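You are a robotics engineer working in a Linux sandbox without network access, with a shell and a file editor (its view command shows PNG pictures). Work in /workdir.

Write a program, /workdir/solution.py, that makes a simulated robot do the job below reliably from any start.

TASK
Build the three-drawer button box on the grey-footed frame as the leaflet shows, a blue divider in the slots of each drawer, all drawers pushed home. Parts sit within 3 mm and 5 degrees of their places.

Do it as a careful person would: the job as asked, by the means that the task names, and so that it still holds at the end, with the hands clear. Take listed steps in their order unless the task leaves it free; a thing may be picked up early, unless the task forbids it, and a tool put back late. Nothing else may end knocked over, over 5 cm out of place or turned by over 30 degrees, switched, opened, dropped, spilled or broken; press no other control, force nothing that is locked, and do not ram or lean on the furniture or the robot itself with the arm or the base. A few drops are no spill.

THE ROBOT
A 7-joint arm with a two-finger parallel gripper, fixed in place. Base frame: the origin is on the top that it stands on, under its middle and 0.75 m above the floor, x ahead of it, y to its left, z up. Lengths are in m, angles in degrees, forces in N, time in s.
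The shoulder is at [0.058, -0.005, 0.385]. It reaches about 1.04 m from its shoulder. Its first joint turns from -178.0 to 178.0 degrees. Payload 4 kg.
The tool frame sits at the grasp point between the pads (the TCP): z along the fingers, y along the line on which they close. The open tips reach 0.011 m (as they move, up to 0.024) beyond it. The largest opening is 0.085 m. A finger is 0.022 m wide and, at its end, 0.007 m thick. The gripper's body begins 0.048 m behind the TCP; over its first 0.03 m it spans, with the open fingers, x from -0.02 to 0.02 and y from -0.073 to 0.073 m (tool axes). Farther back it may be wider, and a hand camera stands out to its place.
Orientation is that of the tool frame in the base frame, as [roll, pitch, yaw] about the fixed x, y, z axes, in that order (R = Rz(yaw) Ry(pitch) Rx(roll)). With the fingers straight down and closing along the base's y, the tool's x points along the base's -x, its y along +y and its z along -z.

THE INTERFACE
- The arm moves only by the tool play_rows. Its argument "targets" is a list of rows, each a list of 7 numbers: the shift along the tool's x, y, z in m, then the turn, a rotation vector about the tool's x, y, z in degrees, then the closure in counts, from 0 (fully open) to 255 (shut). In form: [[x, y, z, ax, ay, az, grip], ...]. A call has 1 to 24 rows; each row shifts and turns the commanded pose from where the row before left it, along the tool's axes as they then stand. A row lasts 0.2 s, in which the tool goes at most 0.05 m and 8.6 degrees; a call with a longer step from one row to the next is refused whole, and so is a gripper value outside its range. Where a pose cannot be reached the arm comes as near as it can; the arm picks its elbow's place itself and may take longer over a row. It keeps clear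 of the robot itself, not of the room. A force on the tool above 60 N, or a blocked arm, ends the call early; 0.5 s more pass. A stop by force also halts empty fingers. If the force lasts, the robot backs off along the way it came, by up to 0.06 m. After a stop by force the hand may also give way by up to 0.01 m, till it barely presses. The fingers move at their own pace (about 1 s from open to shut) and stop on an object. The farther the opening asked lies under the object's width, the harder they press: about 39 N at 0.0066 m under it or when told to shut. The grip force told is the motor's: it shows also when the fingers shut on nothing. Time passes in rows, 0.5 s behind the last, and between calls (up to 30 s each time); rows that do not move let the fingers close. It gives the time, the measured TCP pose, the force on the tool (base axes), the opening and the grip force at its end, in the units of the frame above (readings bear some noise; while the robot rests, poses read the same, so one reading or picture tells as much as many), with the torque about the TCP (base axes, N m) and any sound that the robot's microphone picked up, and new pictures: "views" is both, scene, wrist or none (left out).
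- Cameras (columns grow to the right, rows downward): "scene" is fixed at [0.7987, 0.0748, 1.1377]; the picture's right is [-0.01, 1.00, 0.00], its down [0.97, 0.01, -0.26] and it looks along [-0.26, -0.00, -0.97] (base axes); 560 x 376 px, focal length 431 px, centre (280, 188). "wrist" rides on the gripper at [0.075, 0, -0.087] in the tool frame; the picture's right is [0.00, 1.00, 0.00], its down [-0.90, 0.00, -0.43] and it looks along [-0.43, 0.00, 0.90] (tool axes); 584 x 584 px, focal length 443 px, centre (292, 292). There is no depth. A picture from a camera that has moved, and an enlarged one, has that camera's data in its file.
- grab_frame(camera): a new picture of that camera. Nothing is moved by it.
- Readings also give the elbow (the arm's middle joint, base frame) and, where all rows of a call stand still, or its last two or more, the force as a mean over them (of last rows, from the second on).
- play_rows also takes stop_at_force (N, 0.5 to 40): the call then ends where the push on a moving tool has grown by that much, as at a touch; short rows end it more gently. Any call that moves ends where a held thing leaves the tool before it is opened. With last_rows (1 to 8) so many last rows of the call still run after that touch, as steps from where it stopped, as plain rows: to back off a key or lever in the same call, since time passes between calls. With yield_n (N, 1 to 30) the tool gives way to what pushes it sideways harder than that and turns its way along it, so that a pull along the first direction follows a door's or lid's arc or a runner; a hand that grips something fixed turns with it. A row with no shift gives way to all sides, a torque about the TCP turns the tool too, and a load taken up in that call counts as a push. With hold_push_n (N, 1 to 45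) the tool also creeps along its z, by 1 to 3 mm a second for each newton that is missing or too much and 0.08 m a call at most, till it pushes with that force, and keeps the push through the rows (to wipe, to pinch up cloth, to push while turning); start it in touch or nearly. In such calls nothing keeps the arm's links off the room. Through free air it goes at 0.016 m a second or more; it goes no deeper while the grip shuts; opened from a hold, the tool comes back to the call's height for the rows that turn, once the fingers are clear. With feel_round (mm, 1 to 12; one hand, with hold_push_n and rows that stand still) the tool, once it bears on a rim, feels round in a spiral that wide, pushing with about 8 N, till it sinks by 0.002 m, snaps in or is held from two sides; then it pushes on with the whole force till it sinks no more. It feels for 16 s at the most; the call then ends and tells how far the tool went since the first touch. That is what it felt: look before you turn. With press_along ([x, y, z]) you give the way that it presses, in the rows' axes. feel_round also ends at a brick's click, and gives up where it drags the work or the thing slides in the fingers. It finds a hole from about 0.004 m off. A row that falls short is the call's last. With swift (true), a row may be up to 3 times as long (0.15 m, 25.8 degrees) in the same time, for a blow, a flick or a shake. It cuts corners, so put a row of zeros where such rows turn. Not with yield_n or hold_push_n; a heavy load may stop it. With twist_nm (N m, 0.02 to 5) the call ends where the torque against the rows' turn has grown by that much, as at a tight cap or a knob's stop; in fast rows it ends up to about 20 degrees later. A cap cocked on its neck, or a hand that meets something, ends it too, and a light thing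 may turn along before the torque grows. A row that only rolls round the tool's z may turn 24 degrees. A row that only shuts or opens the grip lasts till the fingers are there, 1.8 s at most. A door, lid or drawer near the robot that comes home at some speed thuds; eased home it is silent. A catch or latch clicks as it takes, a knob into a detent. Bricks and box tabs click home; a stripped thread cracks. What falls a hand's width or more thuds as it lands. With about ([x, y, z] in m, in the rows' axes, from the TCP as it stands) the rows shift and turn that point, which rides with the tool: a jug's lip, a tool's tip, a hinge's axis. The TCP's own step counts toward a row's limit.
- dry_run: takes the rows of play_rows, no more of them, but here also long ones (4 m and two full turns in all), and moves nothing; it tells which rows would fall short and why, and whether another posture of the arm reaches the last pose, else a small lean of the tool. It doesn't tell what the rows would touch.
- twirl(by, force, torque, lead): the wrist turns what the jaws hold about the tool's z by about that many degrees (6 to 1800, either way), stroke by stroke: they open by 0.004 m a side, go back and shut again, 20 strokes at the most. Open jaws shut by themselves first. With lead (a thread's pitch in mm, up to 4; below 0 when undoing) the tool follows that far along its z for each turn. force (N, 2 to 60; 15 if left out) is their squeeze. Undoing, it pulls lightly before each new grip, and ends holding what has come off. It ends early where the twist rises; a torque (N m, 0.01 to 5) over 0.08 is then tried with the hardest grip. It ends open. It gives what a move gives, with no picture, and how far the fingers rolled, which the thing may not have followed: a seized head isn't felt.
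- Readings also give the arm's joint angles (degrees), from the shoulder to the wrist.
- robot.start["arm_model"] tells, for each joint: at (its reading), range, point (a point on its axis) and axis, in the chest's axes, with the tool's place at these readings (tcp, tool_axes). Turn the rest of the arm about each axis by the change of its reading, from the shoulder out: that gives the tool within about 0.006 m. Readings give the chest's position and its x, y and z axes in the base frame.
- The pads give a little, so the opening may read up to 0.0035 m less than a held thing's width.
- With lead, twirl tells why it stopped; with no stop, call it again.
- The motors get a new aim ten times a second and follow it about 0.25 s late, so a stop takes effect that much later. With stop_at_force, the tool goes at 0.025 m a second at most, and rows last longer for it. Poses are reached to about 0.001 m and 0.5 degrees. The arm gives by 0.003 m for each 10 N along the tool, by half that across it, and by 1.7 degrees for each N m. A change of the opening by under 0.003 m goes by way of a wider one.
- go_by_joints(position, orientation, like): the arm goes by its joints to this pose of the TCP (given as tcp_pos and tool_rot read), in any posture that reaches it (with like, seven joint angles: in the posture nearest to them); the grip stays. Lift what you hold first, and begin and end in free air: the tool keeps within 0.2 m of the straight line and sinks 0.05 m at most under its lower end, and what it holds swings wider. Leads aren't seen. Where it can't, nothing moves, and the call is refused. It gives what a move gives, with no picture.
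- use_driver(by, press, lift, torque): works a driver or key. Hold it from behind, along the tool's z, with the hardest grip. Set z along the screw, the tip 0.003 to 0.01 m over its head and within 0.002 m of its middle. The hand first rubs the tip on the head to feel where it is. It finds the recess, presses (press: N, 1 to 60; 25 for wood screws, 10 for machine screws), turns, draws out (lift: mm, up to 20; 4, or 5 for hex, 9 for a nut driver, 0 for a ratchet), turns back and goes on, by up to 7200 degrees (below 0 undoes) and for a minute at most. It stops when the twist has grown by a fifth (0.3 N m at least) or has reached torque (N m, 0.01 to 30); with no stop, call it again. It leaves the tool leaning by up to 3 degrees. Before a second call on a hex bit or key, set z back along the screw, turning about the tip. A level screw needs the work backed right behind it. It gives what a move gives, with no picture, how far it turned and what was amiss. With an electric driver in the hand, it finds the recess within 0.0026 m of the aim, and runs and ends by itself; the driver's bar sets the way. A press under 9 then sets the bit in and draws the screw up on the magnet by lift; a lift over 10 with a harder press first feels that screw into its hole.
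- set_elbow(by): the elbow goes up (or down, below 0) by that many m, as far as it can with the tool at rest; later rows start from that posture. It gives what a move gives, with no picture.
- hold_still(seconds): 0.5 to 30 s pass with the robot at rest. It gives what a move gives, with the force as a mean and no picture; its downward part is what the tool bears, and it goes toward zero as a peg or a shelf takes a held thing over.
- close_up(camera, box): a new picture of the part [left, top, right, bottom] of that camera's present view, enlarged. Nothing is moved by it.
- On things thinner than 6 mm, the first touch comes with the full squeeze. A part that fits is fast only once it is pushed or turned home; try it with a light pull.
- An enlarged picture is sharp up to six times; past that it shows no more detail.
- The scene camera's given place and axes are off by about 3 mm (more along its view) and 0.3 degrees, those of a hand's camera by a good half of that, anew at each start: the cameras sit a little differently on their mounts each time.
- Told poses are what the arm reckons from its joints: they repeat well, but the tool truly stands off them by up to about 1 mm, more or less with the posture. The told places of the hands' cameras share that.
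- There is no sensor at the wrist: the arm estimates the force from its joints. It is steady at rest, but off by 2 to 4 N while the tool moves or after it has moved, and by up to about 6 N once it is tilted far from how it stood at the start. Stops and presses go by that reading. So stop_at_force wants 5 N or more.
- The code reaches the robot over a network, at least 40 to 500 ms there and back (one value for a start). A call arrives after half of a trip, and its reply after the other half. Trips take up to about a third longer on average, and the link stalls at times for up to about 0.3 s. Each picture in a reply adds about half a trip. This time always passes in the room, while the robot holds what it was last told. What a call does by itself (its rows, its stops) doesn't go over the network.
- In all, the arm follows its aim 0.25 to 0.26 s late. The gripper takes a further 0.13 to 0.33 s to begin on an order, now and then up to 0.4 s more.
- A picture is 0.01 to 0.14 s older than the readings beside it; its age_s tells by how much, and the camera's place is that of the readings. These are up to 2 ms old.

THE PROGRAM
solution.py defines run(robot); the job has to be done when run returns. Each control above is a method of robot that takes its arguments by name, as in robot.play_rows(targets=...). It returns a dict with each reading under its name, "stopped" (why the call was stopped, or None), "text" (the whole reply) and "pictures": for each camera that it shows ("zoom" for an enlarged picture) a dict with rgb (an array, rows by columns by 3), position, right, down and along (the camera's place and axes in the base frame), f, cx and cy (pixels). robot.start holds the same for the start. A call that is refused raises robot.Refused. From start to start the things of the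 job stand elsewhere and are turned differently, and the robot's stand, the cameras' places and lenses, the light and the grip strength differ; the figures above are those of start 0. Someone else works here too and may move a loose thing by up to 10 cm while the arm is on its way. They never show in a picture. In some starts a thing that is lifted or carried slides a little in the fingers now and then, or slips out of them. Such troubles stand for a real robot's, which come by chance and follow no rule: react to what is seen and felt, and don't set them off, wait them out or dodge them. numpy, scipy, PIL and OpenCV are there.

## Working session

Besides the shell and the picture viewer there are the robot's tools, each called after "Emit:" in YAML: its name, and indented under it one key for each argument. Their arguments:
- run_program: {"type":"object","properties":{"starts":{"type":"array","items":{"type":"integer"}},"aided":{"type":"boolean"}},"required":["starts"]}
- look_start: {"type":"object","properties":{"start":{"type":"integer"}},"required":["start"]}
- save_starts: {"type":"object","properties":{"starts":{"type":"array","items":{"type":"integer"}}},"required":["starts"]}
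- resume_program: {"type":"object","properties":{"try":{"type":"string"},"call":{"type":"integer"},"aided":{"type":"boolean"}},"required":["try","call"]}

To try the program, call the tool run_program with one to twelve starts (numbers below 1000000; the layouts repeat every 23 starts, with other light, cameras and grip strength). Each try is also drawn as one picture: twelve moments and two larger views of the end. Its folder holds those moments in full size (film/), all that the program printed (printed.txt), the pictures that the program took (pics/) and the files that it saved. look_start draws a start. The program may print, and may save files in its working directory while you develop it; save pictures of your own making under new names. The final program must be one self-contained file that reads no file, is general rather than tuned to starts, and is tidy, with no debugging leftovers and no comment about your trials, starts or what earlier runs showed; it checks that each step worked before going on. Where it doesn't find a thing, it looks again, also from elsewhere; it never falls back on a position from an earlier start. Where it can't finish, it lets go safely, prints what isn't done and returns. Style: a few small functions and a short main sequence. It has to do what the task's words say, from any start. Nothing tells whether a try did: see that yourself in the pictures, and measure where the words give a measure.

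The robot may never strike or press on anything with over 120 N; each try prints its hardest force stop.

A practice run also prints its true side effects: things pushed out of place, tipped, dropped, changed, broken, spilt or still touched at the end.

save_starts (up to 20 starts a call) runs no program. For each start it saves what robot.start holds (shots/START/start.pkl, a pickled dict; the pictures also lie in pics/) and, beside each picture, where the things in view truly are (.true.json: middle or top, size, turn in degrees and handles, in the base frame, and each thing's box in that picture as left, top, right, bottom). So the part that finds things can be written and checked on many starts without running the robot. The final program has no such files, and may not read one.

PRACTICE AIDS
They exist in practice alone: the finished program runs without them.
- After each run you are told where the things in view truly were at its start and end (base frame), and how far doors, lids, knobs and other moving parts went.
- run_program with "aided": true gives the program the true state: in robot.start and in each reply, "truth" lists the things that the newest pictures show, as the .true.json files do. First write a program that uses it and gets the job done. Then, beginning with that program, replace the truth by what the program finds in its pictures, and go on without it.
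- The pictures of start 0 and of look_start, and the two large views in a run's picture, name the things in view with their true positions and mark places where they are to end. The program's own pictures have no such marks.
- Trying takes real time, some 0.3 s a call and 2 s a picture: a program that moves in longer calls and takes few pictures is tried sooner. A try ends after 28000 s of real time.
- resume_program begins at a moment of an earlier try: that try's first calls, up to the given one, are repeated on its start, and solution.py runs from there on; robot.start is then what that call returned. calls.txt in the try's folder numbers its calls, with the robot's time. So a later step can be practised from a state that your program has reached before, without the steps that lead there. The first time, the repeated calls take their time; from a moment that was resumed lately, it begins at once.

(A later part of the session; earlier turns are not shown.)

```bash
cd /workdir && cat src/a_geo.py src/b_vision.py
```

```text
"""Builds the three-drawer button box. Lengths are in mm, angles in degrees, poses are 4x4 matrices."""
import collections
import contextlib
import copy
import functools
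import itertools

import cv2
import numpy as np
from numpy.linalg import inv, norm
from scipy.optimize import least_squares
from scipy.spatial.transform import Rotation


class Trouble(Exception):
    """A step did not go as planned."""


class Slid(Trouble):
    """The part has moved too far in the fingers to be put in its place."""


# ---------------------------------------------------------------- geometry

def pose(position=(0, 0, 0), turn=(0, 0, 0)):
    """The pose with that position and rotation vector."""
    matrix = np.eye(4)
    matrix[:3, :3] = Rotation.from_rotvec(np.array(turn, float), degrees=True).as_matrix()
    matrix[:3, 3] = position
    return matrix


def spin(yaw):
    return pose(turn=(0, 0, yaw))


def moved(matrix, shift):
    result = matrix.copy()
    result[:3, 3] += shift
    return result


def raised(matrix, height):
    return moved(matrix, (0, 0, height))


def apply(matrix, points):
    return np.asarray(points) @ matrix[:3, :3].T + matrix[:3, 3]


def offset(start, end):
    """Shift and rotation vector from one pose to another, in the axes of the first."""
    step = inv(start) @ end
    return np.r_[step[:3, 3], Rotation.from_matrix(step[:3, :3]).as_rotvec(degrees=True)]


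def heading(vector):
    return np.degrees(np.arctan2(vector[1], vector[0]))


def wrap(angle):
    return (angle + 180) % 360 - 180


def block(x, y, z, mirror=''):
    """Boxes as [low corner, high corner]: the given one and its mirror images along the named axes."""
    signs = itertools.product(*[(1, -1) if axis in mirror else (1,) for axis in 'xyz'])
    return [np.sort(np.array([x, y, z], float).T * sign, axis=0) for sign in signs]


def carcass(height):
    return (block((56, 70), (46, 60), (0, height), 'xy') + block((56, 60), (-46, 46), (0, height), 'x')
            + block((-56, 56), (57, 60), (0, height)) + block((-56, 56), (-60, 57), (0, 4)))


# Each shape has its origin in the middle of its underside and its front toward -y.
SHAPES = {
    'frame': carcass(50),
    'base': carcass(50) + block((-74, 74), (-60, 64), (-8, 0)),
    'tray': carcass(26) + block((-56, 56), (-60, -57), (4, 26)),
    'drawer': (block((52, 55), (-58, 58), (0, 43), 'x') + block((-52, 52), (55, 58), (0, 43), 'y')
               + block((-52, 52), (-55, 55), (0, 3)) + block((1.9, 4.7), (49, 55), (3, 31), 'xy')
               + block((-22, 22), (-73, -58), (28.5, 31.5)) + block((-22, 22), (-76, -73), (17, 31.5))),
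    'divider': block((-1.5, 1.5), (-54.3, 54.3), (3, 38)) + block((-1.5, 1.5), (-51.3, 51.3), (0, 3)),
    'rack': (block((-58, 58), (-40, 40), (0, 6)) + block((2, 38), (-40, 40), (6, 18), 'x')
             + block((42, 58), (-40, 40), (6, 18), 'x')),
    'pads': block((-11, 11), (42.6, 49.7), (-26, 11), 'y'),       # of the open gripper, in the tool frame
    'leaflet': block((-210, 210), (0, 1), (0, 305)),
    'table': block((-2000, 2000), (-2000, 2000), (-50, -6)),
    'stand': block((-95, 125), (-130, 227), (0, 105)) + block((-105, -5), (122, 222), (0, 1200)),
}
PEGS = block((60, 66), (50, 56), (50, 58), 'xy')
SLOTS = [(x, 0, 6) for x in (-40, 0, 40)]       # the dividers' places in the rack
SHAPES['full rack'] = SHAPES['rack'] + [box + slot for slot in SLOTS for box in SHAPES['divider']]

# The leaflet's steps, and each part's place in the frame or drawer that takes it.
STEPS = ['drawer', 'divider', 'frame', 'drawer', 'divider', 'frame', 'drawer', 'divider', 'tray']
SEATS = {'drawer': (0, -1, 4), 'divider': (0, 0, 3), 'frame': (0, 0, 50), 'tray': (0, 0, 50)}

# Each part's place in the box, and as SHAPES[n] the box as a whole after n steps.
PLACES = [np.zeros(3)] + [np.add(SEATS[kind], (0, 0, n // 3 * 50)) + np.multiply(SEATS['drawer'], kind == 'divider')
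                          for n, kind in enumerate(STEPS)]
SHAPES.update({n: [box + place for kind, place in zip(['base', *STEPS[:n]], PLACES) for box in SHAPES[kind]]
               for n in range(len(PLACES))})


@functools.cache
def edge_points(kind):
    """Points on the edges of a shape, and the direction of the edge at each."""
    boxes, spacing = np.array(SHAPES[kind]), {'pads': 1.5, 'divider': 2, 'leaflet': 8}.get(kind, 4)
    points, axes = [], []
    for corners, axis in itertools.product(boxes, range(3)):
        length = corners[1, axis] - corners[0, axis]
        count = int(length // spacing) or int(length > 2.5)
        for u, v, k in itertools.product((0, 1), (0, 1), range(count)):
            points.append(corners[0] + np.roll([(k + 0.5) / count, u, v], axis) * (corners[1] - corners[0]))
            axes.append(axis)
    points, axes, unit = np.array(points), np.array(axes), np.eye(3)
    filled = 0
    for u, v in itertools.product((0.1, -0.1), repeat=2):
        probe = (points + u * unit[(axes + 1) % 3] + v * unit[(axes + 2) % 3])[:, None]
        filled = filled + ((probe > boxes[:, 0]) & (probe < boxes[:, 1])).all(2).any(1)
    return points[filled % 2 == 1], unit[axes[filled % 2 == 1]]


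class Thing:
    """A union of boxes at a pose; it may bring edge points of its own."""

    def __init__(self, kind, where, boxes=None, edges=None):
        self.kind, self.pose, self.edges = kind, where, edges
        self.boxes = np.array(SHAPES[kind] + PEGS * (kind in ('frame', 'base')) if boxes is None else boxes)

    def at(self, where):
        return Thing(self.kind, where, self.boxes, self.edges)

    def grown(self, margin):
        return Thing(self.kind, self.pose, self.boxes + np.array([[-1], [1]]) * margin)

    @property
    def corners(self):
        return apply(self.pose, list(itertools.product(*zip(self.boxes.min((0, 1)), self.boxes.max((0, 1))))))

    @property
    def middle(self):
        return self.corners.mean(0)

    @property
    def upright(self):
        return self.pose[2, 2] > 0.999

    def turned(self, turn):
        """The thing turned about its middle, by a rotation vector in its own axes."""
        other = self.at(self.pose @ pose(turn=turn))
        return other.at(moved(other.pose, self.middle - other.middle))

    def resting(self, spot):
        """The thing with its middle over the spot and its lowest corner at the spot's height."""
        return self.at(moved(self.pose, np.subtract(spot, (*self.middle[:2], self.corners[:, 2].min()))))

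    def error(self, where):
        """How far its worst corner is from where it would be at that pose."""
        return norm(self.corners - self.at(where).corners, axis=1).max()

    def hides(self, points, eye):
        """Which of the points it hides from the eye."""
        local = inv(self.pose)
        start = apply(local, points)[:, None]
        ray = apply(local, eye) - start + 1e-9
        low, high = (self.boxes[:, 0] + 0.1 - start) / ray, (self.boxes[:, 1] - 0.1 - start) / ray
        enter, leave = np.minimum(low, high).max(2), np.maximum(low, high).min(2)
        return ((enter < leave) & (leave > 0) & (leave < 1)).any(1)

    def gap(self, others):
        """Least clearance to the other things, by separating axes; below 0 where they overlap."""
        least, mine = np.inf, self.pose[:3, :3].T
        across = np.cross(mine[:, None], np.eye(3))
        for other in others:
            theirs = other.pose[:3, :3].T
            axes = np.concatenate([mine, theirs, *(theirs @ across)])
            size = norm(axes, axis=1, keepdims=True)
            axes = (axes / (size + 1e-9))[size[:, 0] > 0.02]
            (a, span_a), (b, span_b) = self.shadows(axes), other.shadows(axes)
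            least = min(least, (abs(a[:, None] - b) - span_a[:, None] - span_b).max(2).min())
        return least

    def shadows(self, axes):
        """Middle and half length of each box along each of the axes."""
        low, high = self.boxes[:, 0], self.boxes[:, 1]
        return apply(self.pose, (low + high) / 2) @ axes.T, (high - low) / 2 @ abs(axes @ self.pose[:3, :3]).T


# ---------------------------------------------------------------- fitting shapes to pictures

RESTING = np.array([50, 50, 2, 0.3, 0.3, 50])       # how far a fit may stray from its guess, per axis
FALLEN = np.array([50, 50, 50, 20, 20, 20])         # the same for a thing that may lie at a slant,
KNOWN = np.array([2, 2, 0.3, 0.1, 0.1, 0.5])        # for one that has just been measured,
SLIDING = np.array([1, 1e-3, 1, 1e-3, 0.5, 1e-3])   # for a part that slides between the pads,
FIRM = np.array([1e-3, 5, 1e-3, 1, 1e-3, 0.5])      # and for one that doesn't, in the tool's axes
GOOD = 0.65                                         # share of a thing's edge points that a sound fit matches


def sample(image, pixels):
    return cv2.remap(image, pixels.astype(np.float32), None, cv2.INTER_LINEAR)


def colour_levels(yellow):
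    """The yellowness of grey things, and that above which a pixel is wood."""
    level = cv2.threshold(np.uint8(np.clip(128 + 128 * yellow, 0, 255)), 0, 1, cv2.THRESH_OTSU)[0] / 128 - 1
    return np.median(yellow[yellow <= level + 0.01]), level


class Camera:
    """A camera at a pose, with the things known to be in its way."""

    def __init__(self, picture, where, blockers=()):
        self.eye, self.to_camera, self.blockers = where[:3, 3], inv(where), list(blockers)
        self.focal, self.centre = picture['f'], np.array([picture['cx'], picture['cy']]) - 0.5
        self.size = np.array(picture['rgb'].shape[1::-1])

    def project(self, points):
        local = apply(self.to_camera, points)
        return local[..., :2] / np.maximum(local[..., 2:], 1) * self.focal + self.centre

    def scale(self, point):
        """Pixels per mm at that point."""
        return self.focal / norm(point - self.eye)

    def outline(self, thing):
        """Which pixels lie within the thing's outline."""
        vertices = apply(thing.pose, [vertex for box in thing.boxes for vertex in itertools.product(*box.T)])
        hull = cv2.convexHull(np.int32(16 * self.project(vertices)))
        return cv2.fillConvexPoly(np.zeros(self.size[::-1], np.uint8), hull, 1, shift=4) > 0

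    def visible(self, thing, others=(), stride=1):
        """The thing's edge points that are in plain view, and their directions."""
        points, directions = (part[::stride] for part in thing.edges or edge_points(thing.kind))
        points, directions = apply(thing.pose, points), directions @ thing.pose[:3, :3].T
        pixels = self.project(points)
        seen = ((pixels > 4) & (pixels < self.size - 5)).all(1)
        for blocker in others if thing.edges else (thing, *self.blockers, *others):
            seen[seen] = ~blocker.hides(points[seen], self.eye)
        return points[seen], directions[seen]

    def sight(self, thing, pivot, others=(), stride=1):
        """The visible edge points as pixels, normals, and pixel motion per mm and degree about the pivot."""
        points, directions = self.visible(thing, others, stride)
        pixels = self.project(points)
        along = self.project(points + 0.1 * directions) - pixels
        normals = along[:, ::-1] * [-1, 1] / (norm(along, axis=1, keepdims=True) + 1e-9)
        axes = pivot[:3, :3].T
        moves = [*axes, *(np.radians(np.cross(axis, points - pivot[:3, 3])) for axis in axes)]
        return pixels, normals, np.stack([(self.project(points + 0.01 * m) - pixels) / 0.01 for m in moves], 2)


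class View(Camera):
    """A camera with its picture, held as brightness and yellowness."""

    def __init__(self, picture, where, blockers=(), levels=None):
        super().__init__(picture, where, blockers)
        red, green, blue = cv2.split(cv2.GaussianBlur(np.log(picture['rgb'].astype(np.float32) + 12), (0, 0), 0.7))
        self.image, self.fields = np.dstack([(red + green + blue) / 3, (red + green) / 2 - blue]), {}
        self.levels = levels or colour_levels(self.image[..., 1])

    @property
    def blue(self):
        return self.image[..., 1] < self.levels[0] - 0.2

    def edge_field(self, blur):
        """Edge direction at each pixel as a doubled-angle vector, spread over about so many pixels."""
        level = max(0, round(2 * np.log2(blur / 0.7)))
        if level not in self.fields:
            dx, dy = (cv2.Sobel(self.image, -1, *order) / 8 for order in ((1, 0), (0, 1)))
            field = np.dstack([(dx * dx - dy * dy).sum(2), (2 * dx * dy).sum(2)])
            field /= norm(field, axis=2, keepdims=True) + 0.025 ** 2
            field = cv2.GaussianBlur(field, (0, 0), 0.7 * 2 ** (level / 2))
            self.fields[level] = field / (norm(field, axis=2, keepdims=True) + 0.7 * 2 ** (-level / 3))
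        return self.fields[level]

    def nearest_edges(self, pixels, normals, reach):
        """Distance along each normal to the nearest clear edge in the picture, and its contrast."""
        steps = np.arange(-reach - 1.5, reach + 1.51, 0.5)
        line = pixels[:, None] + steps[:, None] * normals[:, None]
        profile = sum(sample(self.image, line + k * normals[:, None, ::-1] * [-1, 1]) for k in (-1.5, 0, 1.5)) / 3
        slope = norm(profile[:, 2:] - profile[:, :-2], axis=2)
        before, here, after, steps = slope[:, :-2], slope[:, 1:-1], slope[:, 2:], steps[2:-2]
        merit = ((here > before) & (here >= after)) * np.minimum(here, 0.06) * np.exp(-1.4 * (steps / reach) ** 2)
        best = np.arange(len(pixels)), merit.argmax(1)
        fine = 0.25 * (before - after)[best] / np.minimum((before - 2 * here + after)[best], -1e-9)
        return steps[best[1]] + np.clip(fine, -0.5, 0.5), here[best] * (merit[best] > 0)


def shifted(thing, pivot, motion):
    return thing.at(pivot @ pose(motion[:3], motion[3:]) @ inv(pivot) @ thing.pose)


def strides(thing, step):
    """Shifts and turns that move the thing's edges by about that step."""
    return step * np.repeat([1, 120 / np.ptp(thing.boxes, (0, 1)).max()], 3)


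def scan(view, thing, pivot, reach, step, others=()):
    """Tries a grid of motions about the pivot; gives the best score and its match."""
    pixels, normals, motion = view.sight(thing, pivot, others, 3 if step > 3 else 1)
    if len(pixels) < 8:
        return 0, thing
    counts = np.round(reach / strides(thing, step) + 0.3).astype(int)
    grid = np.array(list(itertools.product(*[np.arange(-n, n + 1) for n in counts]))) * strides(thing, step)
    tried = pixels + (grid @ motion.reshape(-1, 6).T).reshape(len(grid), -1, 2)
    wanted = np.c_[normals[:, 0] ** 2 - normals[:, 1] ** 2, 2 * normals[:, 0] * normals[:, 1]]
    field = view.edge_field(0.6 * step * view.scale(thing.middle))
    scores = sample(field, tried).reshape(len(grid), -1) @ wanted.ravel() / (len(pixels) + 8)
    return scores.max(), shifted(thing, pivot, grid[scores.argmax()])


def polish(view, thing, pivot, slack, others=()):
    """Fits all six axes to the nearest edges; the result tells its share and surplus of matched edge points,
    among those that the free axes can move."""
    total, tolerance = np.zeros(6), max(1, 0.4 * view.scale(thing.middle))
    for reach in np.array([4, 3, 3, 2.5, 2.5, 2, 2, 2]) * tolerance:
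        fitted = shifted(thing, pivot, total)
        pixels, normals, motion = view.sight(fitted, pivot, others)
        rate = np.einsum('ni,nij->nj', normals, motion)
        telling = norm(rate * slack, axis=1) > 0.1 * slack.max() * view.scale(thing.middle)
        if telling.sum() < 20:
            fitted.share, fitted.surplus, fitted.count = 0, -np.inf, 0
            return fitted
        miss, contrast = view.nearest_edges(pixels, normals, reach)
        weight = np.clip(contrast / 0.04 - 0.25, 0, 1) / (1 + (3 * miss / reach) ** 2) ** 2
        total += np.linalg.solve(rate.T * weight @ rate + np.diag(1 / slack ** 2),
                                 rate.T @ (weight * miss) - total / slack ** 2)
    contrast = (contrast * (abs(miss) < tolerance))[telling]
    fitted.share, fitted.surplus = np.mean(contrast > 0.015), np.sum(np.clip(contrast / 0.05, 0, 1) - 0.45)
    fitted.count = len(contrast)
    return fitted


def locate(view, thing, reach, others=(), slack=RESTING, pivot=None):
    """Coarse-to-fine fit of a thing that is within that reach (three shifts, three turns) of its pose."""
    reach, step = np.array(reach, float), max(reach) / 4
    pivot = pose(thing.middle) if pivot is None else pivot
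    finest = max(0.5, 1.2 / view.scale(thing.middle))
    while step > 1.2 * finest:
        thing = scan(view, thing, pivot, reach, step, others)[1]
        reach, step = np.minimum(reach, strides(thing, 1.5 * step)), step / 2.5
    return polish(view, scan(view, thing, pivot, reach, finest, others)[1], pivot, slack, others)


def locate_fallen(view, thing, others=()):
    """Fits a thing that may lie at a slant: by turns its place in the picture, and its depth and slant."""
    step, pivot = 5, pose(thing.middle)
    pivot[:3, :3] = Rotation.align_vectors([view.eye - thing.middle], [(0, 0, 1)])[0].as_matrix()
    while step > max(0.5, 1 / view.scale(thing.middle)):
        for counts in 2 * [(2, 2, 0, 0, 0, 2), (0, 0, 4, 3, 3, 0)]:
            thing = scan(view, thing, pivot, strides(thing, step) * counts, step, others)[1]
        step /= 1.7
    return polish(view, thing, pivot, FALLEN, others)


def guesses(view, spot, rests, others, reach, count):
    """The best rough matches near a spot on the table among things at rest, each tried at every yaw."""
    turned = [thing.at(pose((*spot[:2], 0), (0, 0, yaw)) @ thing.pose) for thing in rests for yaw in range(0, 360, 15)]
    found = [scan(view, t, pose(t.middle), (reach, reach, 0, 0, 0, 6), min(reach / 7, 6), others) for t in turned]
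    return [thing for _, thing in sorted(found, key=lambda pair: -pair[0])[:count]]


def identify(view, spot, rests, others=(), reach=30):
    """The best fit near a spot among things that stand upright."""
    fine = min(2 * reach / 7, 12)
    fits = [locate(view, guess, strides(guess, fine) * [1, 1, 0, 0, 0, 1], others)
            for thing in rests for guess in guesses(view, spot, [thing], others, reach, 4)]
    return max(fits, key=lambda t: t.surplus)
```

```bash
cd /workdir && cat src/c_survey.py src/d_arm.py
```

```text
# ---------------------------------------------------------------- finding things on the table

CELL = 8
GRID = np.stack(np.meshgrid(np.arange(-500, 1200, CELL), np.arange(-900, 1100, CELL), [0.0]), -1)[:, :, 0]
LEANING = pose((0, -76, 0), (-30, 0, 0))                    # the leaflet, about its middle
BOX_SLANTS = [(0, 0, 0)] + [apply(spin(yaw), (slant, 0, 0)) for slant in (11, 24) for yaw in range(0, 360, 45)]
DIVIDER_SLANTS = [(0, 30, 0), (0, 50, 0), (0, 70, 0), (0, 90, 0), (14, 90, 14), (-14, 90, -14)]


def materials(view):
    """Per pixel: how much it looks like wood, like something grey, like something blue, and like an edge."""
    yellow, (grey, level) = view.image[..., 1], view.levels
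    blue, edges = np.clip(grey - yellow - 0.1, 0, 0.3), norm(view.edge_field(1), axis=2)
    maps = np.dstack([yellow >= level, yellow < level, blue, edges])
    return cv2.GaussianBlur(maps.astype(np.float32), (0, 0), 0.4 * CELL * view.scale(view.eye * [1, 1, 0]))


def table_maps(view, height):
    """The materials as they lie on a level plane at that height."""
    return cv2.split(sample(materials(view), view.project(GRID + [0, 0, height])))


def around(cells, inner, outer):
    """Mean of a map over a ring about each cell."""
    steps = np.arange(-(outer // CELL), outer // CELL + 1) * CELL
    radius = np.hypot(steps, steps[:, None])
    kernel = ((radius >= inner) & (radius <= outer)).astype(np.float32)
    return abs(cv2.filter2D(cells, -1, kernel / kernel.sum(), borderType=cv2.BORDER_CONSTANT))


def peaks(score, least, count):
    top = (score >= cv2.dilate(score, np.ones((13, 13)))) & (score > least)
    return list(GRID[top][np.argsort(-score[top])[:count]])


def box_spots(view, height=25):
    wood, grey, _, edges = table_maps(view, height)
    return peaks(around(grey, 0, 56) ** 3 * around(wood, 80, 112) * around(edges, 40, 72) ** 0.5, 0.04, 12)


def rack_spots(view):
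    wood, _, blue, edges = table_maps(view, 25)
    return peaks(around(edges * (blue + 0.02), 0, 48) * around(wood, 64, 96) ** 2, 0.006, 8)


def divider_spots(view):
    wood, _, blue, _ = table_maps(view, 25)
    return peaks(around(blue, 0, 56) * around(wood, 0, 96), 0.0005, 4)


def find_leaflet(view):
    """The leaning sheet: print within its outline and wood along its foot and sides."""
    _, grey, _, edges = table_maps(view, 130)
    spots = peaks(around(grey * edges, 0, 136) * around(grey, 0, 136) ** 2, 0, 3)
    cells = np.vstack([GRID[::2, ::2][norm(GRID[::2, ::2] - spot, axis=2) < 200] for spot in spots])[:, None]
    wood, grey, _, edges = cv2.split(materials(view))
    printed = cv2.GaussianBlur(grey * edges, (0, 0), 20 * view.scale(spots[0]))
    inside = [(x, 0, z) for x in np.linspace(-195, 195, 9) for z in np.linspace(15, 290, 7)]
    outside = [(x, 0, -15) for x in range(-200, 201, 40)] + [(x, 0, z) for x in (-225, 225) for z in range(15, 200, 40)]
    best = []
    for yaw in range(0, 360, 5):
        rest = spin(yaw) @ LEANING
        ray = view.eye - cells[:, 0]
        facing = np.clip(-ray @ rest[:3, 1] / norm(ray, axis=1), 0, 1)
        score = facing * (sample(printed - 0.1 * grey - wood, view.project(cells + apply(rest, inside))).sum(1)
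                          + sample(0.5 * wood - printed, view.project(cells + apply(rest, outside))).sum(1))
        best.append((score.max(), pose(cells[score.argmax(), 0]) @ rest))
    return locate(view, Thing('leaflet', max(best, key=lambda pair: pair[0])[1]), (24, 24, 0, 0, 0, 6))


def has_foot(view, frame):
    """Whether there is grey foot, not wood, beside the walls of a frame; None where that can't be seen."""
    rim = np.array([(x, y, 0.2) for x in (-67, 67) for y in range(-36, 37, 8)])
    rim, _ = view.visible(Thing('frame', frame.pose, edges=(rim, rim)), [frame, *(t.grown(8) for t in view.blockers)])
    if len(rim) < 5:
        return None
    return np.median(sample(view.image, view.project(rim)[None])[0, :, 1]) < np.mean(view.levels)


def unknown_blue(view, known):
    return functools.reduce(lambda rest, thing: rest & ~view.outline(thing.grown(2)), known, view.blue)


def blue_only(view, known):
    """The view with all edges blurred away but those of blue things that aren't known yet."""
    keep = cv2.GaussianBlur(cv2.dilate(np.float32(unknown_blue(view, known)), np.ones((13, 13))), (0, 0), 3)
    smooth, result = cv2.GaussianBlur(view.image, (0, 0), 12), copy.copy(view)
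    result.image, result.fields = smooth + keep[..., None] * (view.image - smooth), {}
    return result


def blueness(view, thing):
    inside = view.outline(thing)
    return np.sum(view.blue & inside) / (inside.sum() + 1)


def plausible(view, fit):
    return fit.corners[:, 2].min() > -25 and (fit.kind != 'divider' or blueness(view, fit) > 0.7)


def foot_cut(view, divider):
    """How much is cut off the two corners at a divider's foot."""
    steps, cut = np.array(list(itertools.product(np.arange(-8, 3, 0.25), repeat=2))), 0
    for end in (1, -1):
        points = apply(divider.pose, (0, 54.3 * end, 0) + steps @ [(0, end, 0), (0, 0, -1)])
        blue = steps[sample(np.float32(view.blue), view.project(points)[None])[0] > 0.5]
        cut += blue.max(0, initial=-8).sum() - blue.sum(1).max(initial=-16)
    return cut


def settled(view, fit, others):
    """A fallen part's fit, or a level one on the table or the rack if that suits the view about as well.
    A lying divider's cut corners tell which edge is its foot."""
    up, ray = fit.pose[2, :3], fit.middle - view.eye
    level = fit.turned(Rotation.align_vectors([up], [np.eye(3)[abs(up).argmax()] * np.sign(max(up, key=abs))])[0]
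                       .as_rotvec(degrees=True))
    drops = level.corners[:, 2].min() - np.array([0, 6, 18] if fit.kind == 'divider' else [0])
    levels = [locate(view, level.at(moved(level.pose, -ray * drop / ray[2])), (3, 3, 0, 0, 0, 2), others)
              for drop in drops]
    best = max(levels + [fit], key=lambda t: t.share + t.surplus / 400 - 0.08 * (t is fit))
    flipped, tilt = best.turned((180, 0, 0)), best.pose[2, 2]
    if fit.kind == 'divider' and (tilt < 0 if abs(tilt) > 0.9 else foot_cut(view, flipped) > foot_cut(view, best) + 1):
        best.pose = flipped.pose
    return best


def identify_fallen(view, spot, kind, others, reach):
    """The best fit near a spot for a part that lies flat or at a slant."""
    part = Thing(kind, pose())
    slants, height = (DIVIDER_SLANTS, 9) if kind == 'divider' else (BOX_SLANTS, 0)
    rests = [part.turned(slant).resting((0, 0, spot[2] + height)) for slant in slants]
    fits = [locate_fallen(view, guess, others) for guess in guesses(view, spot, rests, others, reach, 8)]
    return settled(view, max(fits, key=lambda t: (plausible(view, t), t.surplus)), others)


# ---------------------------------------------------------------- measuring the part in the hand

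def strip_marks(view, tool):
    """A held divider shows edge-on as a blue strip. Gives the rows of its ends and of its crease, NaN where unseen."""
    columns = np.arange(-24, 25) + int(view.centre[0])
    weight = np.clip(view.levels[0] - view.image[:, columns, 1] - 0.13, 0, 0.1)
    rows, line = np.arange(len(weight)), weight @ columns / (weight.sum(1) + 1e-9)
    slope = np.gradient(sample(view.image, np.c_[line, rows][None])[0], axis=0)
    slope = norm(slope - cv2.blur(slope, (1, 15)), axis=1)
    front, back = view.project(apply(tool, [(11, 0, 20), (-11, 0, -12)]))[:, 1].astype(int)
    bare = rows[weight.sum(1) < 0.1]
    top, bottom = bare[bare < front].max(initial=-1), bare[bare > back].min(initial=len(rows))
    inner = rows[top + 9:front - 30]
    crease = inner[slope[inner].argmax()] if slope[inner].max(initial=0) > 0.02 else np.nan
    return np.array([top + 0.5 if 0 <= top < front - 1 else np.nan,
                     bottom - 0.5 if back + 1 < bottom < len(rows) else np.nan, crease])


def slid_divider(view, held, tool, others):
    """The least slide in the fingers that accounts for the divider's marks, unless two of them are where they were.
    The crease is faint and easily mistaken, so it counts only if it nearly agrees."""
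    corners, marks = np.array(list(itertools.product((0,), (54.3, -54.3), (38, 3)))), strip_marks(view, tool)
    if any(thing.hides(apply(held.pose, corners[1::2]), view.eye).any() for thing in others):
        corners[1::2], marks[2] = corners[::2], np.nan

    def slid(slide):
        return shifted(held, tool, (slide[0], 0, slide[1], 0, slide[2], 0))

    def misses(slide):
        rows = view.project(apply(slid(slide).pose, corners))[:, 1]
        top, bottom, crease = [rows.min(), rows.max(), rows[::2].min()] - marks
        return np.array([top, bottom, 3 * np.tanh(crease / 3)])

    if np.sum(abs(misses(np.zeros(3))) < 1.5) >= 2:
        return held
    fit = slid(least_squares(lambda slide: np.r_[np.nan_to_num(misses(slide)), slide / (3, 6, 3)], np.zeros(3)).x)
    if fit.error(held.pose) > 10:
        raise Slid('the divider has moved in the fingers')
    return fit


def slid_box(view, held, tool, others):
    """The small slide in the fingers that accounts for a box part's traced edges, if enough of them show."""
    others = [thing.grown(2) for thing in others]       # an edge vanishes where it touches its seat
    fit = polish(view, held, tool, SLIDING, others)
    if fit.count < 35:
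        return held
    if fit.share < 0.65:
        starts = [shifted(held, tool, (0, 0, sunk, 0, turn, 0)) for sunk in (0, 3, 6) for turn in (-2, 0, 2)]
        fit = max((locate(view, start, (2, 0, 2, 0, 1, 0), others, SLIDING, tool) for start in starts),
                  key=lambda t: t.surplus - t.error(held.pose) / 3)
        if fit.share < 0.78 or fit.error(held.pose) > 7:
            raise Slid(f'the {held.kind} has moved in the fingers')
    return fit


def traced(view, thing):
    """The thing with only the edges that the view shows clearly, each moved to just where it shows."""
    points, directions = view.visible(thing)
    pixels, normals, _ = view.sight(thing, pose())
    miss, contrast = view.nearest_edges(pixels, normals, 2.5)
    points, clear = apply(view.to_camera, points), (contrast > 0.025) & (abs(miss) < 2)
    points[:, :2] += miss[:, None] * normals * points[:, 2:] / view.focal
    edges = apply(inv(view.to_camera @ thing.pose), points[clear]), directions[clear] @ thing.pose[:3, :3]
    return Thing(thing.kind, thing.pose, thing.boxes, edges)


def in_hand(view, held, tool, others):
    """Where the held part is. A slide counts if it is too large for noise and suits the part's edges as well."""
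    divider = held.kind == 'divider'
    firm = locate(view, held, (0, 3 * divider, 0, 0, 0, 0), others, FIRM, tool)
    slid = (slid_divider if divider else slid_box)(view, firm, tool, others)
    if slid.error(firm.pose) < (1.3 if divider else 0.6):
        return firm
    slid = polish(view, slid, tool, FIRM, others)
    return slid if slid.share > firm.share - 0.06 else firm

# ---------------------------------------------------------------- the arm

SHOULDER = np.array([58, -5, 385.0])
UPPER_ARM, FOREARM, WRIST = 420.8, 314.4, 309.5
MOUNT = pose((75, 0, -87), (0, -25.49, 0)) @ spin(90)       # the wrist camera in the tool frame
PLAY = 15                                                   # how much wider than a part the fingers open
STILL = np.zeros(6)


def pointing(position, direction, lean=0):
    """Fingers down, the camera side facing that direction, and the fingertips leaning toward it."""
    return pose(position, (0, 0, direction)) @ pose(turn=(180, 0, 0)) @ pose(turn=(0, lean, 0))


def outward(bearing, radius, height, lean):
    """A tool pose in an upright plane through the shoulder."""
    return pointing(apply(spin(bearing), (radius, 0, height)) + SHOULDER * (1, 1, 0), bearing, lean)


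def hand(tool, width=18, inner=None):
    """The gripper, its camera and the wrist at that tool pose and opening."""
    half = width / 2
    inner = half if inner is None else inner
    return Thing('hand', tool, block((-11, 11), (inner, half + 15), (-16, min(24, 27.6 - width / 5)), 'y')
                 + block((-20, 20), (inner, half + 34), (-38, -16), 'y')
                 + block((-20, 20), (inner, max(64, half + 34)), (-56, -38), 'y')
                 + block((-20, 20), (-64, 64), (-95, -56)) + block((-56, 40), (-45, 45), (-360, -90))
                 + block((40, 102), (-45, 45), (-170, -90)) + block((40, 102), (-22, 22), (-170, -78)))


def wrist_of(tool):
    """From the shoulder to the middle of the wrist."""
    return apply(tool, (0, 0, -WRIST)) - SHOULDER


def facing_of(tool):
    return heading(tool[:3, 1]) + 90


def posture(tool):
    """Roughly the joint angles that reach a tool pose with the elbow up."""
    wrist = wrist_of(tool)
    span, bearing = np.clip(norm(wrist), 200, 730), heading(wrist)
    elbow = np.arccos((span ** 2 - UPPER_ARM ** 2 - FOREARM ** 2) / (2 * UPPER_ARM * FOREARM))
    shoulder = np.arccos(wrist[2] / norm(wrist)) - np.arcsin(FOREARM * np.sin(elbow) / span)
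    fingers = (spin(-bearing) @ tool)[:3, 2]
    bend = wrap(np.degrees(np.arctan2(fingers[0], fingers[2]) - shoulder - elbow))
    return np.array([bearing, np.degrees(shoulder), 0, np.degrees(elbow), 0, bend, wrap(facing_of(tool) - bearing)])


def strain(tool):
    """How near a tool pose is to the arm's limits; infinite where it is beyond them."""
    span, joints, lean = norm(wrist_of(tool)), posture(tool), np.degrees(np.arccos(min(1, -tool[2, 2])))
    sideways = abs(spin(-joints[0]) @ tool)[1, 2]       # a hand that leans out of the arm's plane swings the elbow out
    room = np.array([(span - 262) / 60, (724 - span) / 50, (105 - abs(joints[5])) / 20,
                     (158 - lean / 2 - abs(joints[6])) / 35, (1 - sideways) / 0.55])
    return np.inf if room.min() < 0 else 2 * (np.clip(1 - room, 0, 1) ** 2).sum()


def within_reach(tool):
    """The tool pose, moved toward or away from the shoulder as far as the arm needs."""
    wrist = wrist_of(tool)
    radius = np.sqrt(max(np.clip(norm(wrist), 262, 724) ** 2 - wrist[2] ** 2, 0))
    return moved(tool, (*(wrist[:2] * (radius / norm(wrist[:2]) - 1)), 0))


def route(start, end):
    """Tool poses along a straight line, turning the way round that the last joint allows."""
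    first, last = posture(start), posture(end)
    turn = last[6] - first[6] + wrap(last[0] - first[0])
    tilt = offset(spin(turn) @ start, end)[3:]
    shift = end[:3, 3] - start[:3, 3]
    count = int(max(norm(shift) / 36, np.hypot(turn, norm(tilt)) / 7.5)) + 1
    return [pose(start[:3, 3] + s * shift, (0, 0, s * turn)) @ moved(start, -start[:3, 3]) @ pose(turn=s * tilt)
            for s in np.arange(count + 1) / count]


class Arm:
    """The robot's controls, with its newest readings."""

    def __init__(self, robot):
        self.robot, self.closure, self.lens = robot, 0, robot.start['pictures']['wrist']
        self.note(robot.start)
        self.levels = {camera: View(picture, pose()).levels for camera, picture in robot.start['pictures'].items()}
        pads = locate(View(self.lens, MOUNT), Thing('pads', pose()), (7, 7, 9, 0, 0, 0), slack=np.repeat([5, 1e-3], 3))
        self.mount = inv(pads.pose) @ MOUNT     # where the camera truly sits, by how it sees the open fingers

    def note(self, reply):
        self.tool = pose(1000 * np.array(reply['tcp_pos']))
        self.tool[:3, :3] = Rotation.from_euler('xyz', reply['tool_rot'], degrees=True).as_matrix()
        self.width, self.joints = 1000 * reply['gripper_width'], np.array(reply['joint angles'])
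        self.elbow = 1000 * np.array(reply['elbow'])
        return reply

    def play(self, rows, **options):
        """Runs rows of shift and turn; gives the last reply, whose 'stopped' tells of an early end."""
        for first in range(0, len(rows), 24):
            targets = [[*map(float, row / [1000, 1000, 1000, 1, 1, 1]), self.closure] for row in rows[first:first + 24]]
            reply = self.note(self.robot.play_rows(targets=targets, **options))
            if reply['stopped']:
                break
        return reply

    def rows(self, poses, step):
        """Rows through the poses; a pose given twice makes a pause."""
        rows = []
        for start, end in zip([self.tool, *poses], poses):
            way = offset(start, end)
            count = int(max(norm(way[:3]) / step, norm(way[3:]) / min(8, step))) + 1
            stops = [start @ pose(way[:3] * k / count, way[3:] * k / count) for k in range(count + 1)]
            rows += [offset(a, b) for a, b in zip(stops, stops[1:])]
        return rows

    def follow(self, *poses, step=45):
        stopped = self.play(self.rows(poses, step) + [STILL])['stopped']
        if stopped or norm(offset(self.tool, poses[-1])[:3]) > 25:
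            raise Trouble(stopped or 'the arm did not get there')

    def glide(self, path):
        """Follows a long path in stages. The elbow swings out to the side as the hand turns, and is raised again."""
        stage = [path[0]]
        for count, where in enumerate(path, 1):
            stage.append(where)
            if abs(posture(where)[6] - posture(stage[0])[6]) > 40 or count == len(path):
                self.follow(*stage)
                stage = [where]
                if abs(apply(spin(-heading(wrist_of(self.tool))), self.elbow - SHOULDER)[1]) > 75:
                    self.note(self.robot.set_elbow(by=0.3))

    def settle(self, goal):
        """Takes out what is left of the way to a near goal."""
        for _ in range(3):
            if abs(offset(self.tool, goal) / [2, 2, 3, 1, 1, 1]).max() > 0.12:
                self.follow(goal, goal)

    def ease(self, *poses, step=2.5, force=8):
        """Moves gently through the poses and stops at a touch; gives how far short it ended."""
        width = self.width
        self.play(self.rows(poses, step) + [STILL], stop_at_force=force)
        if self.width < 1 < width:
            raise Trouble('the part has slipped out')
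        return norm(offset(self.tool, poses[-1])[:3])

    def grip(self, width):
        closure = int(np.clip(255 - 3 * width, 0, 255))
        if closure != self.closure:
            self.closure = closure
            self.play([STILL])

    def release(self):
        if self.closure == 255:
            self.grip(max(self.width, 3) + PLAY)

    def swing(self, goal):
        """Goes by the joints, in free air, and ends with the elbow up and the wrist unwound."""
        try:
            reply = self.note(self.robot.go_by_joints(
                position=(goal[:3, 3] / 1000).tolist(), like=posture(goal).tolist(),
                orientation=Rotation.from_matrix(goal[:3, :3]).as_euler('xyz', degrees=True).tolist()))
        except self.robot.Refused:
            return self.glide([within_reach(where) for where in route(self.tool, goal)])
        if reply['stopped']:
            raise Trouble(reply['stopped'])

    def view(self, camera, box=None):
        """A new picture, or an enlarged part of one."""
        if box is None:
            picture = self.play([STILL], views=camera)['pictures'][camera]
        else:
            picture = self.robot.close_up(camera=camera, box=box)['pictures']['zoom']
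        where = self.tool @ self.mount
        if camera == 'scene':
            where = pose(1000 * np.asarray(picture['position']))
            axes = np.array([picture['right'], picture['down'], picture['along']])
            where[:3, :3] = Rotation.from_matrix(axes.T).as_matrix()
        return View(picture, where, [hand(self.tool, self.width)], self.levels[camera])
```

```bash
cd /workdir && cat src/e_plan.py
```

```text
# ---------------------------------------------------------------- planning

# A wall to pinch: the middle of its edge, its direction, shifts along it, fingertip depths, and the side to come from.
Wall = collections.namedtuple('Wall', 'middle along shifts depths side width', defaults=(0, 3))
# A way to pinch it: the tool's poses in the part's frame before and after the fingers close, and the way out.
Grasp = collections.namedtuple('Grasp', 'cost opened closed up width opening roll dip', defaults=(0, 0))
# A seat in a host, or with no host on the table. A drawer is lowered `pull` short of its seat and then slid home.
Target = collections.namedtuple('Target', 'host seat pull', defaults=(0,))
Plan = collections.namedtuple('Plan', 'cost part grasp target', defaults=(np.inf, None, None, None))

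FRAME_WALLS = [Wall((x, y, 50), 90 * (y == 0), (0, 22 if y else 15), (34, 22))
               for x, y in ((58, 0), (-58, 0), (0, 58.5))]
WALLS = {
    'frame': FRAME_WALLS,
    'base': FRAME_WALLS,
    'tray': [Wall((x, y, 26), 90 * (y == 0), (0, 20), (18,)) for x, y in ((58, 0), (-58, 0), (0, 58.5), (0, -58.5))],
    'drawer': [Wall((0, -56.5, 43), 0, (37, 34), (23, 17)), Wall((0, 56.5, 43), 0, (24,), (23,)),
               Wall((53.5, 0, 43), 90, (0, 25), (23,)), Wall((-53.5, 0, 43), 90, (0, 25), (23,))],
    'divider': [Wall((0, 0, 38), 90, (0, 20, 32), (21, 14, 9)),
                *(Wall((side / 60, 0, 19), 90, (0, 15), (5.2,), side, 38) for side in (90, -90))],
}


@functools.cache
def grasps(kind):
    """Ways to pinch a part. For more reach the hand may lean along the wall, or across it, which tips the part up
    as the fingers close. A lying divider can be taken by its two long edges, or scooped up where it overhangs."""
    found, part = [], Thing(kind, pose())
    for wall in WALLS[kind]:
        shifts, leans = sorted({*wall.shifts, *np.negative(wall.shifts)}), (0, 15, -15, 30, -30, 45, -45)
        for shift, depth, turn, lean in itertools.product(shifts, wall.depths, (0, 180), leans):
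            pinch = (pose(wall.middle, (0, 0, wall.along)) @ pose(turn=(wall.side, 0, 0))
                     @ pose((shift, 0, -depth / 2), (0, 0, turn)))
            tool = pointing((0, 0, -depth / 2), 0, lean)
            tool = moved(tool, (-14 * tool[0, 2], 0, 11 * abs(tool[2, 0]) - 24 * tool[2, 2]))
            if hand(pinch @ tool, wall.width + PLAY, wall.width / 2 + 1).grown((2, 0, 2)).gap([part]) < 0.2:
                continue
            cost = abs(lean) / 15 + abs(abs(shift) - wall.shifts[0]) / 20 + (wall.depths[0] - depth) / 4
            cost += 1.5 * (shift * np.cos(np.radians(turn)) > 20)       # the camera would look past its end
            plain = Grasp(cost, pinch @ tool, pinch @ tool, pinch[:3, 2], wall.width, wall.width + PLAY)
            found.append(plain)
            for roll in (10, -10, 20, -20, 28, -28) * (not wall.side):
                opened = pinch @ pose(turn=(roll, 0, 0)) @ tool
                tips_up = (opened @ inv(plain.closed))[2, 3] > 0 or kind == 'divider'
                if tips_up and hand(opened, plain.opening).gap([part]) > 1.5:
                    found.append(plain._replace(cost=cost + abs(roll) * 0.6, opened=opened, roll=abs(roll)))
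            for roll in (45, -45) if depth == 9 and abs(plain.closed[1, 3]) < 15 else ():
                opened = pose(turn=(0, roll, 0)) @ raised(plain.closed, -9.5)   # the divider slides out as it tips up
                found.append(plain._replace(cost=cost + 4, opened=opened, opening=35, dip=16))
    return sorted(found, key=lambda grasp: grasp.cost)


def approach(part, grasp):
    """Tool poses that lead to a grasp. To scoop, one finger goes in under the overhanging edge and lifts it."""
    tool, up = part.pose @ grasp.opened, part.pose[:3, :3] @ grasp.up
    low = raised(tool, -grasp.dip)
    return [*2 * [moved(low, 18 * up)], low, low, tool] if grasp.dip else [moved(tool, 30 * up), tool]


def effort(tool, opening, things):
    """How awkward it is to come down to a tool pose among those things; infinite where it can't be done."""
    cost = strain(tool) + strain(raised(tool, 60)) if tool[2, 2] < -0.49 else np.inf
    if cost == np.inf:
        return cost
    gap = min(hand(raised(tool, height), opening, 1.5).gap(things) for height in (0, 60, 130))
    return cost + 10 / gap if gap > 2 else np.inf


def picking_effort(job, part, grasp):
    """How awkward it is to take a part by a grasp; more so where much the same has failed before."""
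    *before, tool = approach(part, grasp)
    things = job.things(part)
    if grasp.dip and (abs(part.pose[2, 0]) < 0.99 or any(hand(t, grasp.opening).gap(things) < -1 for t in before[1:3])):
        return np.inf
    return effort(tool, grasp.opening, things) + 3 * sum(norm((tool - t) / (0.3, 0.3, 0.3, 30)) < 1 for t in job.failed)


def goal_of(target):
    return target.seat if target.host is None else target.host.pose @ target.seat


def entry_of(target):
    return goal_of(target) @ pose((0, -target.pull, 0))


def placing_effort(job, part, tool, width, target):
    """Effort of putting a part on a target, with the tool at that pose in the part's frame."""
    ends = [entry_of(target), goal_of(target)] if target.pull else [goal_of(target)]
    cost = max(effort(end @ tool, width + PLAY, job.things(part)) for end in ends)
    way = norm(goal_of(target)[:3, 3] - part.middle) * (target.host is None)
    return cost + (30 - target.pull) / 10 * (target.pull > 0) + way / 200


def has_room(job, part, target):
    return part.at(entry_of(target)).gap(job.things(part, *job.stack * (target.host is not None))) > 2.5


def targets_for(job, kind):
    """The ways in which a part of that kind can go onto the box."""
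    host = job.stack[-1] if kind == 'divider' else job.top_frame
    turns = (0, 180) if kind in ('divider', 'tray') else (0,)
    pulls = (30, 15, 4) if kind == 'drawer' else (0,)
    return [Target(host, pose(SEATS[kind], (0, 0, turn)), pull) for turn in turns for pull in pulls]


def picks(job, part):
    """The grasps by which a part can be taken as it lies, each with its cost."""
    for grasp in grasps(part.kind):
        cost = grasp.cost + picking_effort(job, part, grasp)
        if cost < np.inf:
            yield Plan(cost, part, grasp)


def best_transfer(job, part, starts, targets):
    """The cheapest plan that goes on from one of a part's picks, given by rising grasp cost, to one of the targets."""
    best, targets = Plan(), [target for target in targets if has_room(job, part, target)]
    for cost, _, grasp, _ in starts if targets else ():
        if grasp.cost > best.cost:
            break
        for target in targets if cost < best.cost else ():
            plan = Plan(cost + placing_effort(job, part, grasp.closed, grasp.width, target), part, grasp, target)
            best = cheapest([best, plan])
    return best


def cheapest(plans):
    return min([Plan(), *plans], key=lambda plan: plan.cost)


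@contextlib.contextmanager
def supposing(part, where):
    here, part.pose = part.pose, where
    yield
    part.pose = here


def to_box(job, part):
    """A plan that takes a part straight to the box. A scooped part sits too vaguely in the fingers for that."""
    return best_transfer(job, part, (p for p in picks(job, part) if not p.grasp.dip), targets_for(job, part.kind))


def direct_plan(job, kind):
    return cheapest(to_box(job, part) for part in job.loose if part.kind == kind)


def overhang_plan(job, kind):
    """A plan that lays a fallen divider on the rack with its top edge overhanging, where it can be scooped up."""
    seats = [job.fixed['rack'].pose @ spin(yaw) @ pose((side - 25, 0, 24), (0, 90, 0)) @ spin(turn)
             for yaw, side in zip((0, 90, 180, 270), (58, 40, 58, 40)) for turn in (0, 180)]
    plans = []
    for part, seat in itertools.product([t for t in job.loose if t.kind == kind == 'divider' and not t.upright], seats):
        plan = best_transfer(job, part, picks(job, part), [Target(None, seat)])
        with supposing(part, raised(seat, -4.5)):
            plans.append(plan._replace(cost=plan.cost + cheapest(p for p in picks(job, part) if p.grasp.dip).cost))
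    return cheapest(plans)


def free_spots(job, part):
    """A few spots of bare table, apart from each other, with room for the part; the handiest first."""
    cells = GRID[::2, ::2][around(job.wood, 0, 88)[::2, ::2] > 0.95]
    awkward = abs(norm((cells - SHOULDER)[:, :2], axis=1) - 480)
    awkward += sum(norm(cells - thing.middle, axis=1) for thing in (job.stack[0], part)) / 3
    things, spots = job.things(part, job.fixed['table']), []
    room = 40 if part.kind == 'divider' else 12
    for spot in cells[np.argsort(awkward)]:
        if len(spots) < 5 and all(norm(spot - other) > 70 for other in spots):
            if all(part.at(spin(yaw)).resting(spot).gap(things) > room for yaw in (0, 45, 90, 135)):
                spots.append(spot)
    return spots


def rests_for(job, part):
    """Targets that stand a part on bare table."""
    return [Target(None, part.at(spin(yaw)).resting(spot).pose)
            for spot in free_spots(job, part) for yaw in range(0, 360, 45)]


def detour_plan(job, kind):
    """A plan that sets down the part itself, a neighbour or the bare base elsewhere, so that the step can be done."""
    def cost_with(part, where):
        with supposing(part, where):
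            return direct_plan(job, kind).cost

    movable = sorted((t for t in job.loose if t.kind != 'divider'), key=lambda t: norm(t.middle - job.stack[0].middle))
    in_the_way = [t for t in movable if cost_with(t, raised(t.pose, 2000)) < np.inf]
    for part in in_the_way + [t for t in job.loose if t.kind == kind] + job.stack * (job.done == 0):
        starts, plans = list(picks(job, part)), []
        for target in rests_for(job, part) * bool(starts):
            plan = best_transfer(job, part, starts, [target])
            if plan.part is not None and sum(p.cost < np.inf for p in plans) < 6:
                plans.append(plan._replace(cost=plan.cost + cost_with(part, target.seat)))
        if cheapest(plans).part is not None:
            return cheapest(plans)
    return Plan()


def holder_of(job, part):
    """What a loose part lies in or on: the box or, if it is a divider, any open part."""
    others = job.open_parts if part.kind == 'divider' else job.stack
    under = [t for t in others if abs(apply(inv(t.pose), part.middle)[:2]).max() < 60]
    return max(under, key=lambda t: t.pose[2, 3], default=None)


def strays(job):
    """The loose parts that lie in or on another, dividers first."""
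    return sorted((part for part in job.loose if holder_of(job, part)), key=lambda t: t.kind != 'divider')


def clearing_plan(job, kind):
    """A plan that takes a stray part to its seat if that is the step, or else to the table."""
    part = strays(job)[0]
    plan = to_box(job, part) if part.kind == kind else Plan()
    return plan if plan.part else best_transfer(job, part, picks(job, part), rests_for(job, part))


def choose_plan(job, kind):
    """The most direct plan there is for a step; stray parts come first."""
    planners = [clearing_plan] if strays(job) else [direct_plan, detour_plan, overhang_plan]
    return next((plan for plan in (planner(job, kind) for planner in planners) if plan.part), Plan())


def tipping_plan(job, part):
    """A plan that takes a part and puts it back, with the fingers leaning backward so that it can be tipped far."""
    starts = (p._replace(cost=p.cost + 20 * (1 + p.grasp.closed[2, 0])) for p in picks(job, part))
    targets = targets_for(job, part.kind) if holder_of(job, part) else [Target(None, part.pose)]
    return best_transfer(job, part, starts, targets)


def tipping_path(job):
    """Tool poses that turn the held part over, low above the barest table within reach."""
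    bare, things = around(job.wood, 0, 100), job.things(job.fixed['table'])

    def merit(path):
        below = job.held.at(path[-1] @ job.grip).middle * (1, 1, 0)
        room = min(60, Thing('divider', pose(below)).gap(things)) + min(20, job.gap_at(path[-1], things))
        return bare.flat[norm(GRID - below, axis=2).argmin()] + room / 150

    paths = ([outward(bearing, 700, 170, lean) for lean in range(0, 106, 15)] for bearing in range(-90, 120, 3))
    return clear_height(job, max(paths, key=merit))


def drag_for(job, part):
    """Where shut fingertips press on a lying divider, and a shift to where its edges can be pinched."""
    things, bare = job.things(part), GRID[around(job.wood, 0, 56) > 0.9]

    def shift_cost(shift):
        end = (part.middle + shift) * (1, 1, 0)
        gap = min(part.at(moved(raised(part.pose, 4), shift * k / 6)).gap(things) for k in range(1, 7))
        pinches = [pointing(end + (0, 0, 18), heading(part.pose[:3, 1]) + turn) for turn in (0, 180)]
        free = gap > 0 and norm(bare - end, axis=1).min() < CELL
        return min(effort(tool, 38 + PLAY, things) for tool in pinches) + norm(shift) / 40 if free else np.inf

    def press_cost(tool):
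        return max(effort(moved(raised(tool, 4), shift * k / 2), 3, things) for k in range(3))

    shift = min((apply(spin(yaw), (way, 0, 0)) for yaw in range(0, 360, 30) for way in (40, 80, 130, 200)),
                key=shift_cost)
    press = min((pointing(apply(part.pose, (0, y, 19)), yaw, lean) @ pose((11 * np.sign(lean), 0, -25.5))
                 for y in (0, 35, -35) for lean in (0, 20, -20, 40, -40) for yaw in range(0, 360, 45)), key=press_cost)
    if shift_cost(shift) + press_cost(press) == np.inf:
        raise Trouble('the divider is out of reach')
    return press, shift


def clear_height(job, path, doubt=0):
    """The path, lifted where the hand or its load would otherwise pass close to something.
    What can be moved counts as larger by the doubt; the room's walls have their margin built in."""
    things = [t.grown(-20 * (t.kind == 'corner') if t in job.fixed.values() else doubt) for t in job.things(job.held)]
    margin, lowest = 12 if job.held is None else 20, min(p[2, 3] for p in path)
    for floor in [lowest, *range(int(lowest) + 12, 520, 12)]:
        lifted = [within_reach(raised(p, max(0, floor - p[2, 3]))) for p in path]
        if all(job.gap_at(p, things) > margin for p in lifted):
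            return lifted
    raise Trouble('no free way')


def viewpoint(job, thing, tool):
    """A pose a little above the tool pose, and turned like it, that gives a good view of the thing."""
    def cost(where):
        camera = Camera(job.arm.lens, where @ MOUNT, job.carried_at(where))
        _, normals, motion = camera.sight(thing, pose(thing.middle), job.things(thing, job.held), 2)
        rate = np.einsum('ni,nij->nj', normals, motion)
        spread = np.sqrt(np.trace(inv(rate.T @ rate + np.diag(RESTING ** -2))))
        cut_off = np.mean(abs(camera.project(thing.grown(8).corners) - camera.centre).max(1) > camera.centre.min())
        return 3 * spread + 60 / (len(rate) + 1) + 3 * cut_off + norm(where[:3, 3] - tool[:3, 3]) / 150

    level = spin(facing_of(tool))
    spots = [within_reach(moved(tool, apply(level, shift))) for shift in
             itertools.product((-90, -45, 0, 45), (-100, -50, 0, 50, 100), (35, 65, 100, 150))]
    things = job.things(job.held)
    free = [s for s in spots if posture(s)[5] < 108
            and min(job.gap_at(s, things), job.gap_at(s, [thing.grown((60, 60, 0))])) > 15]
    return min(free, key=cost, default=within_reach(raised(tool, 200)))
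```

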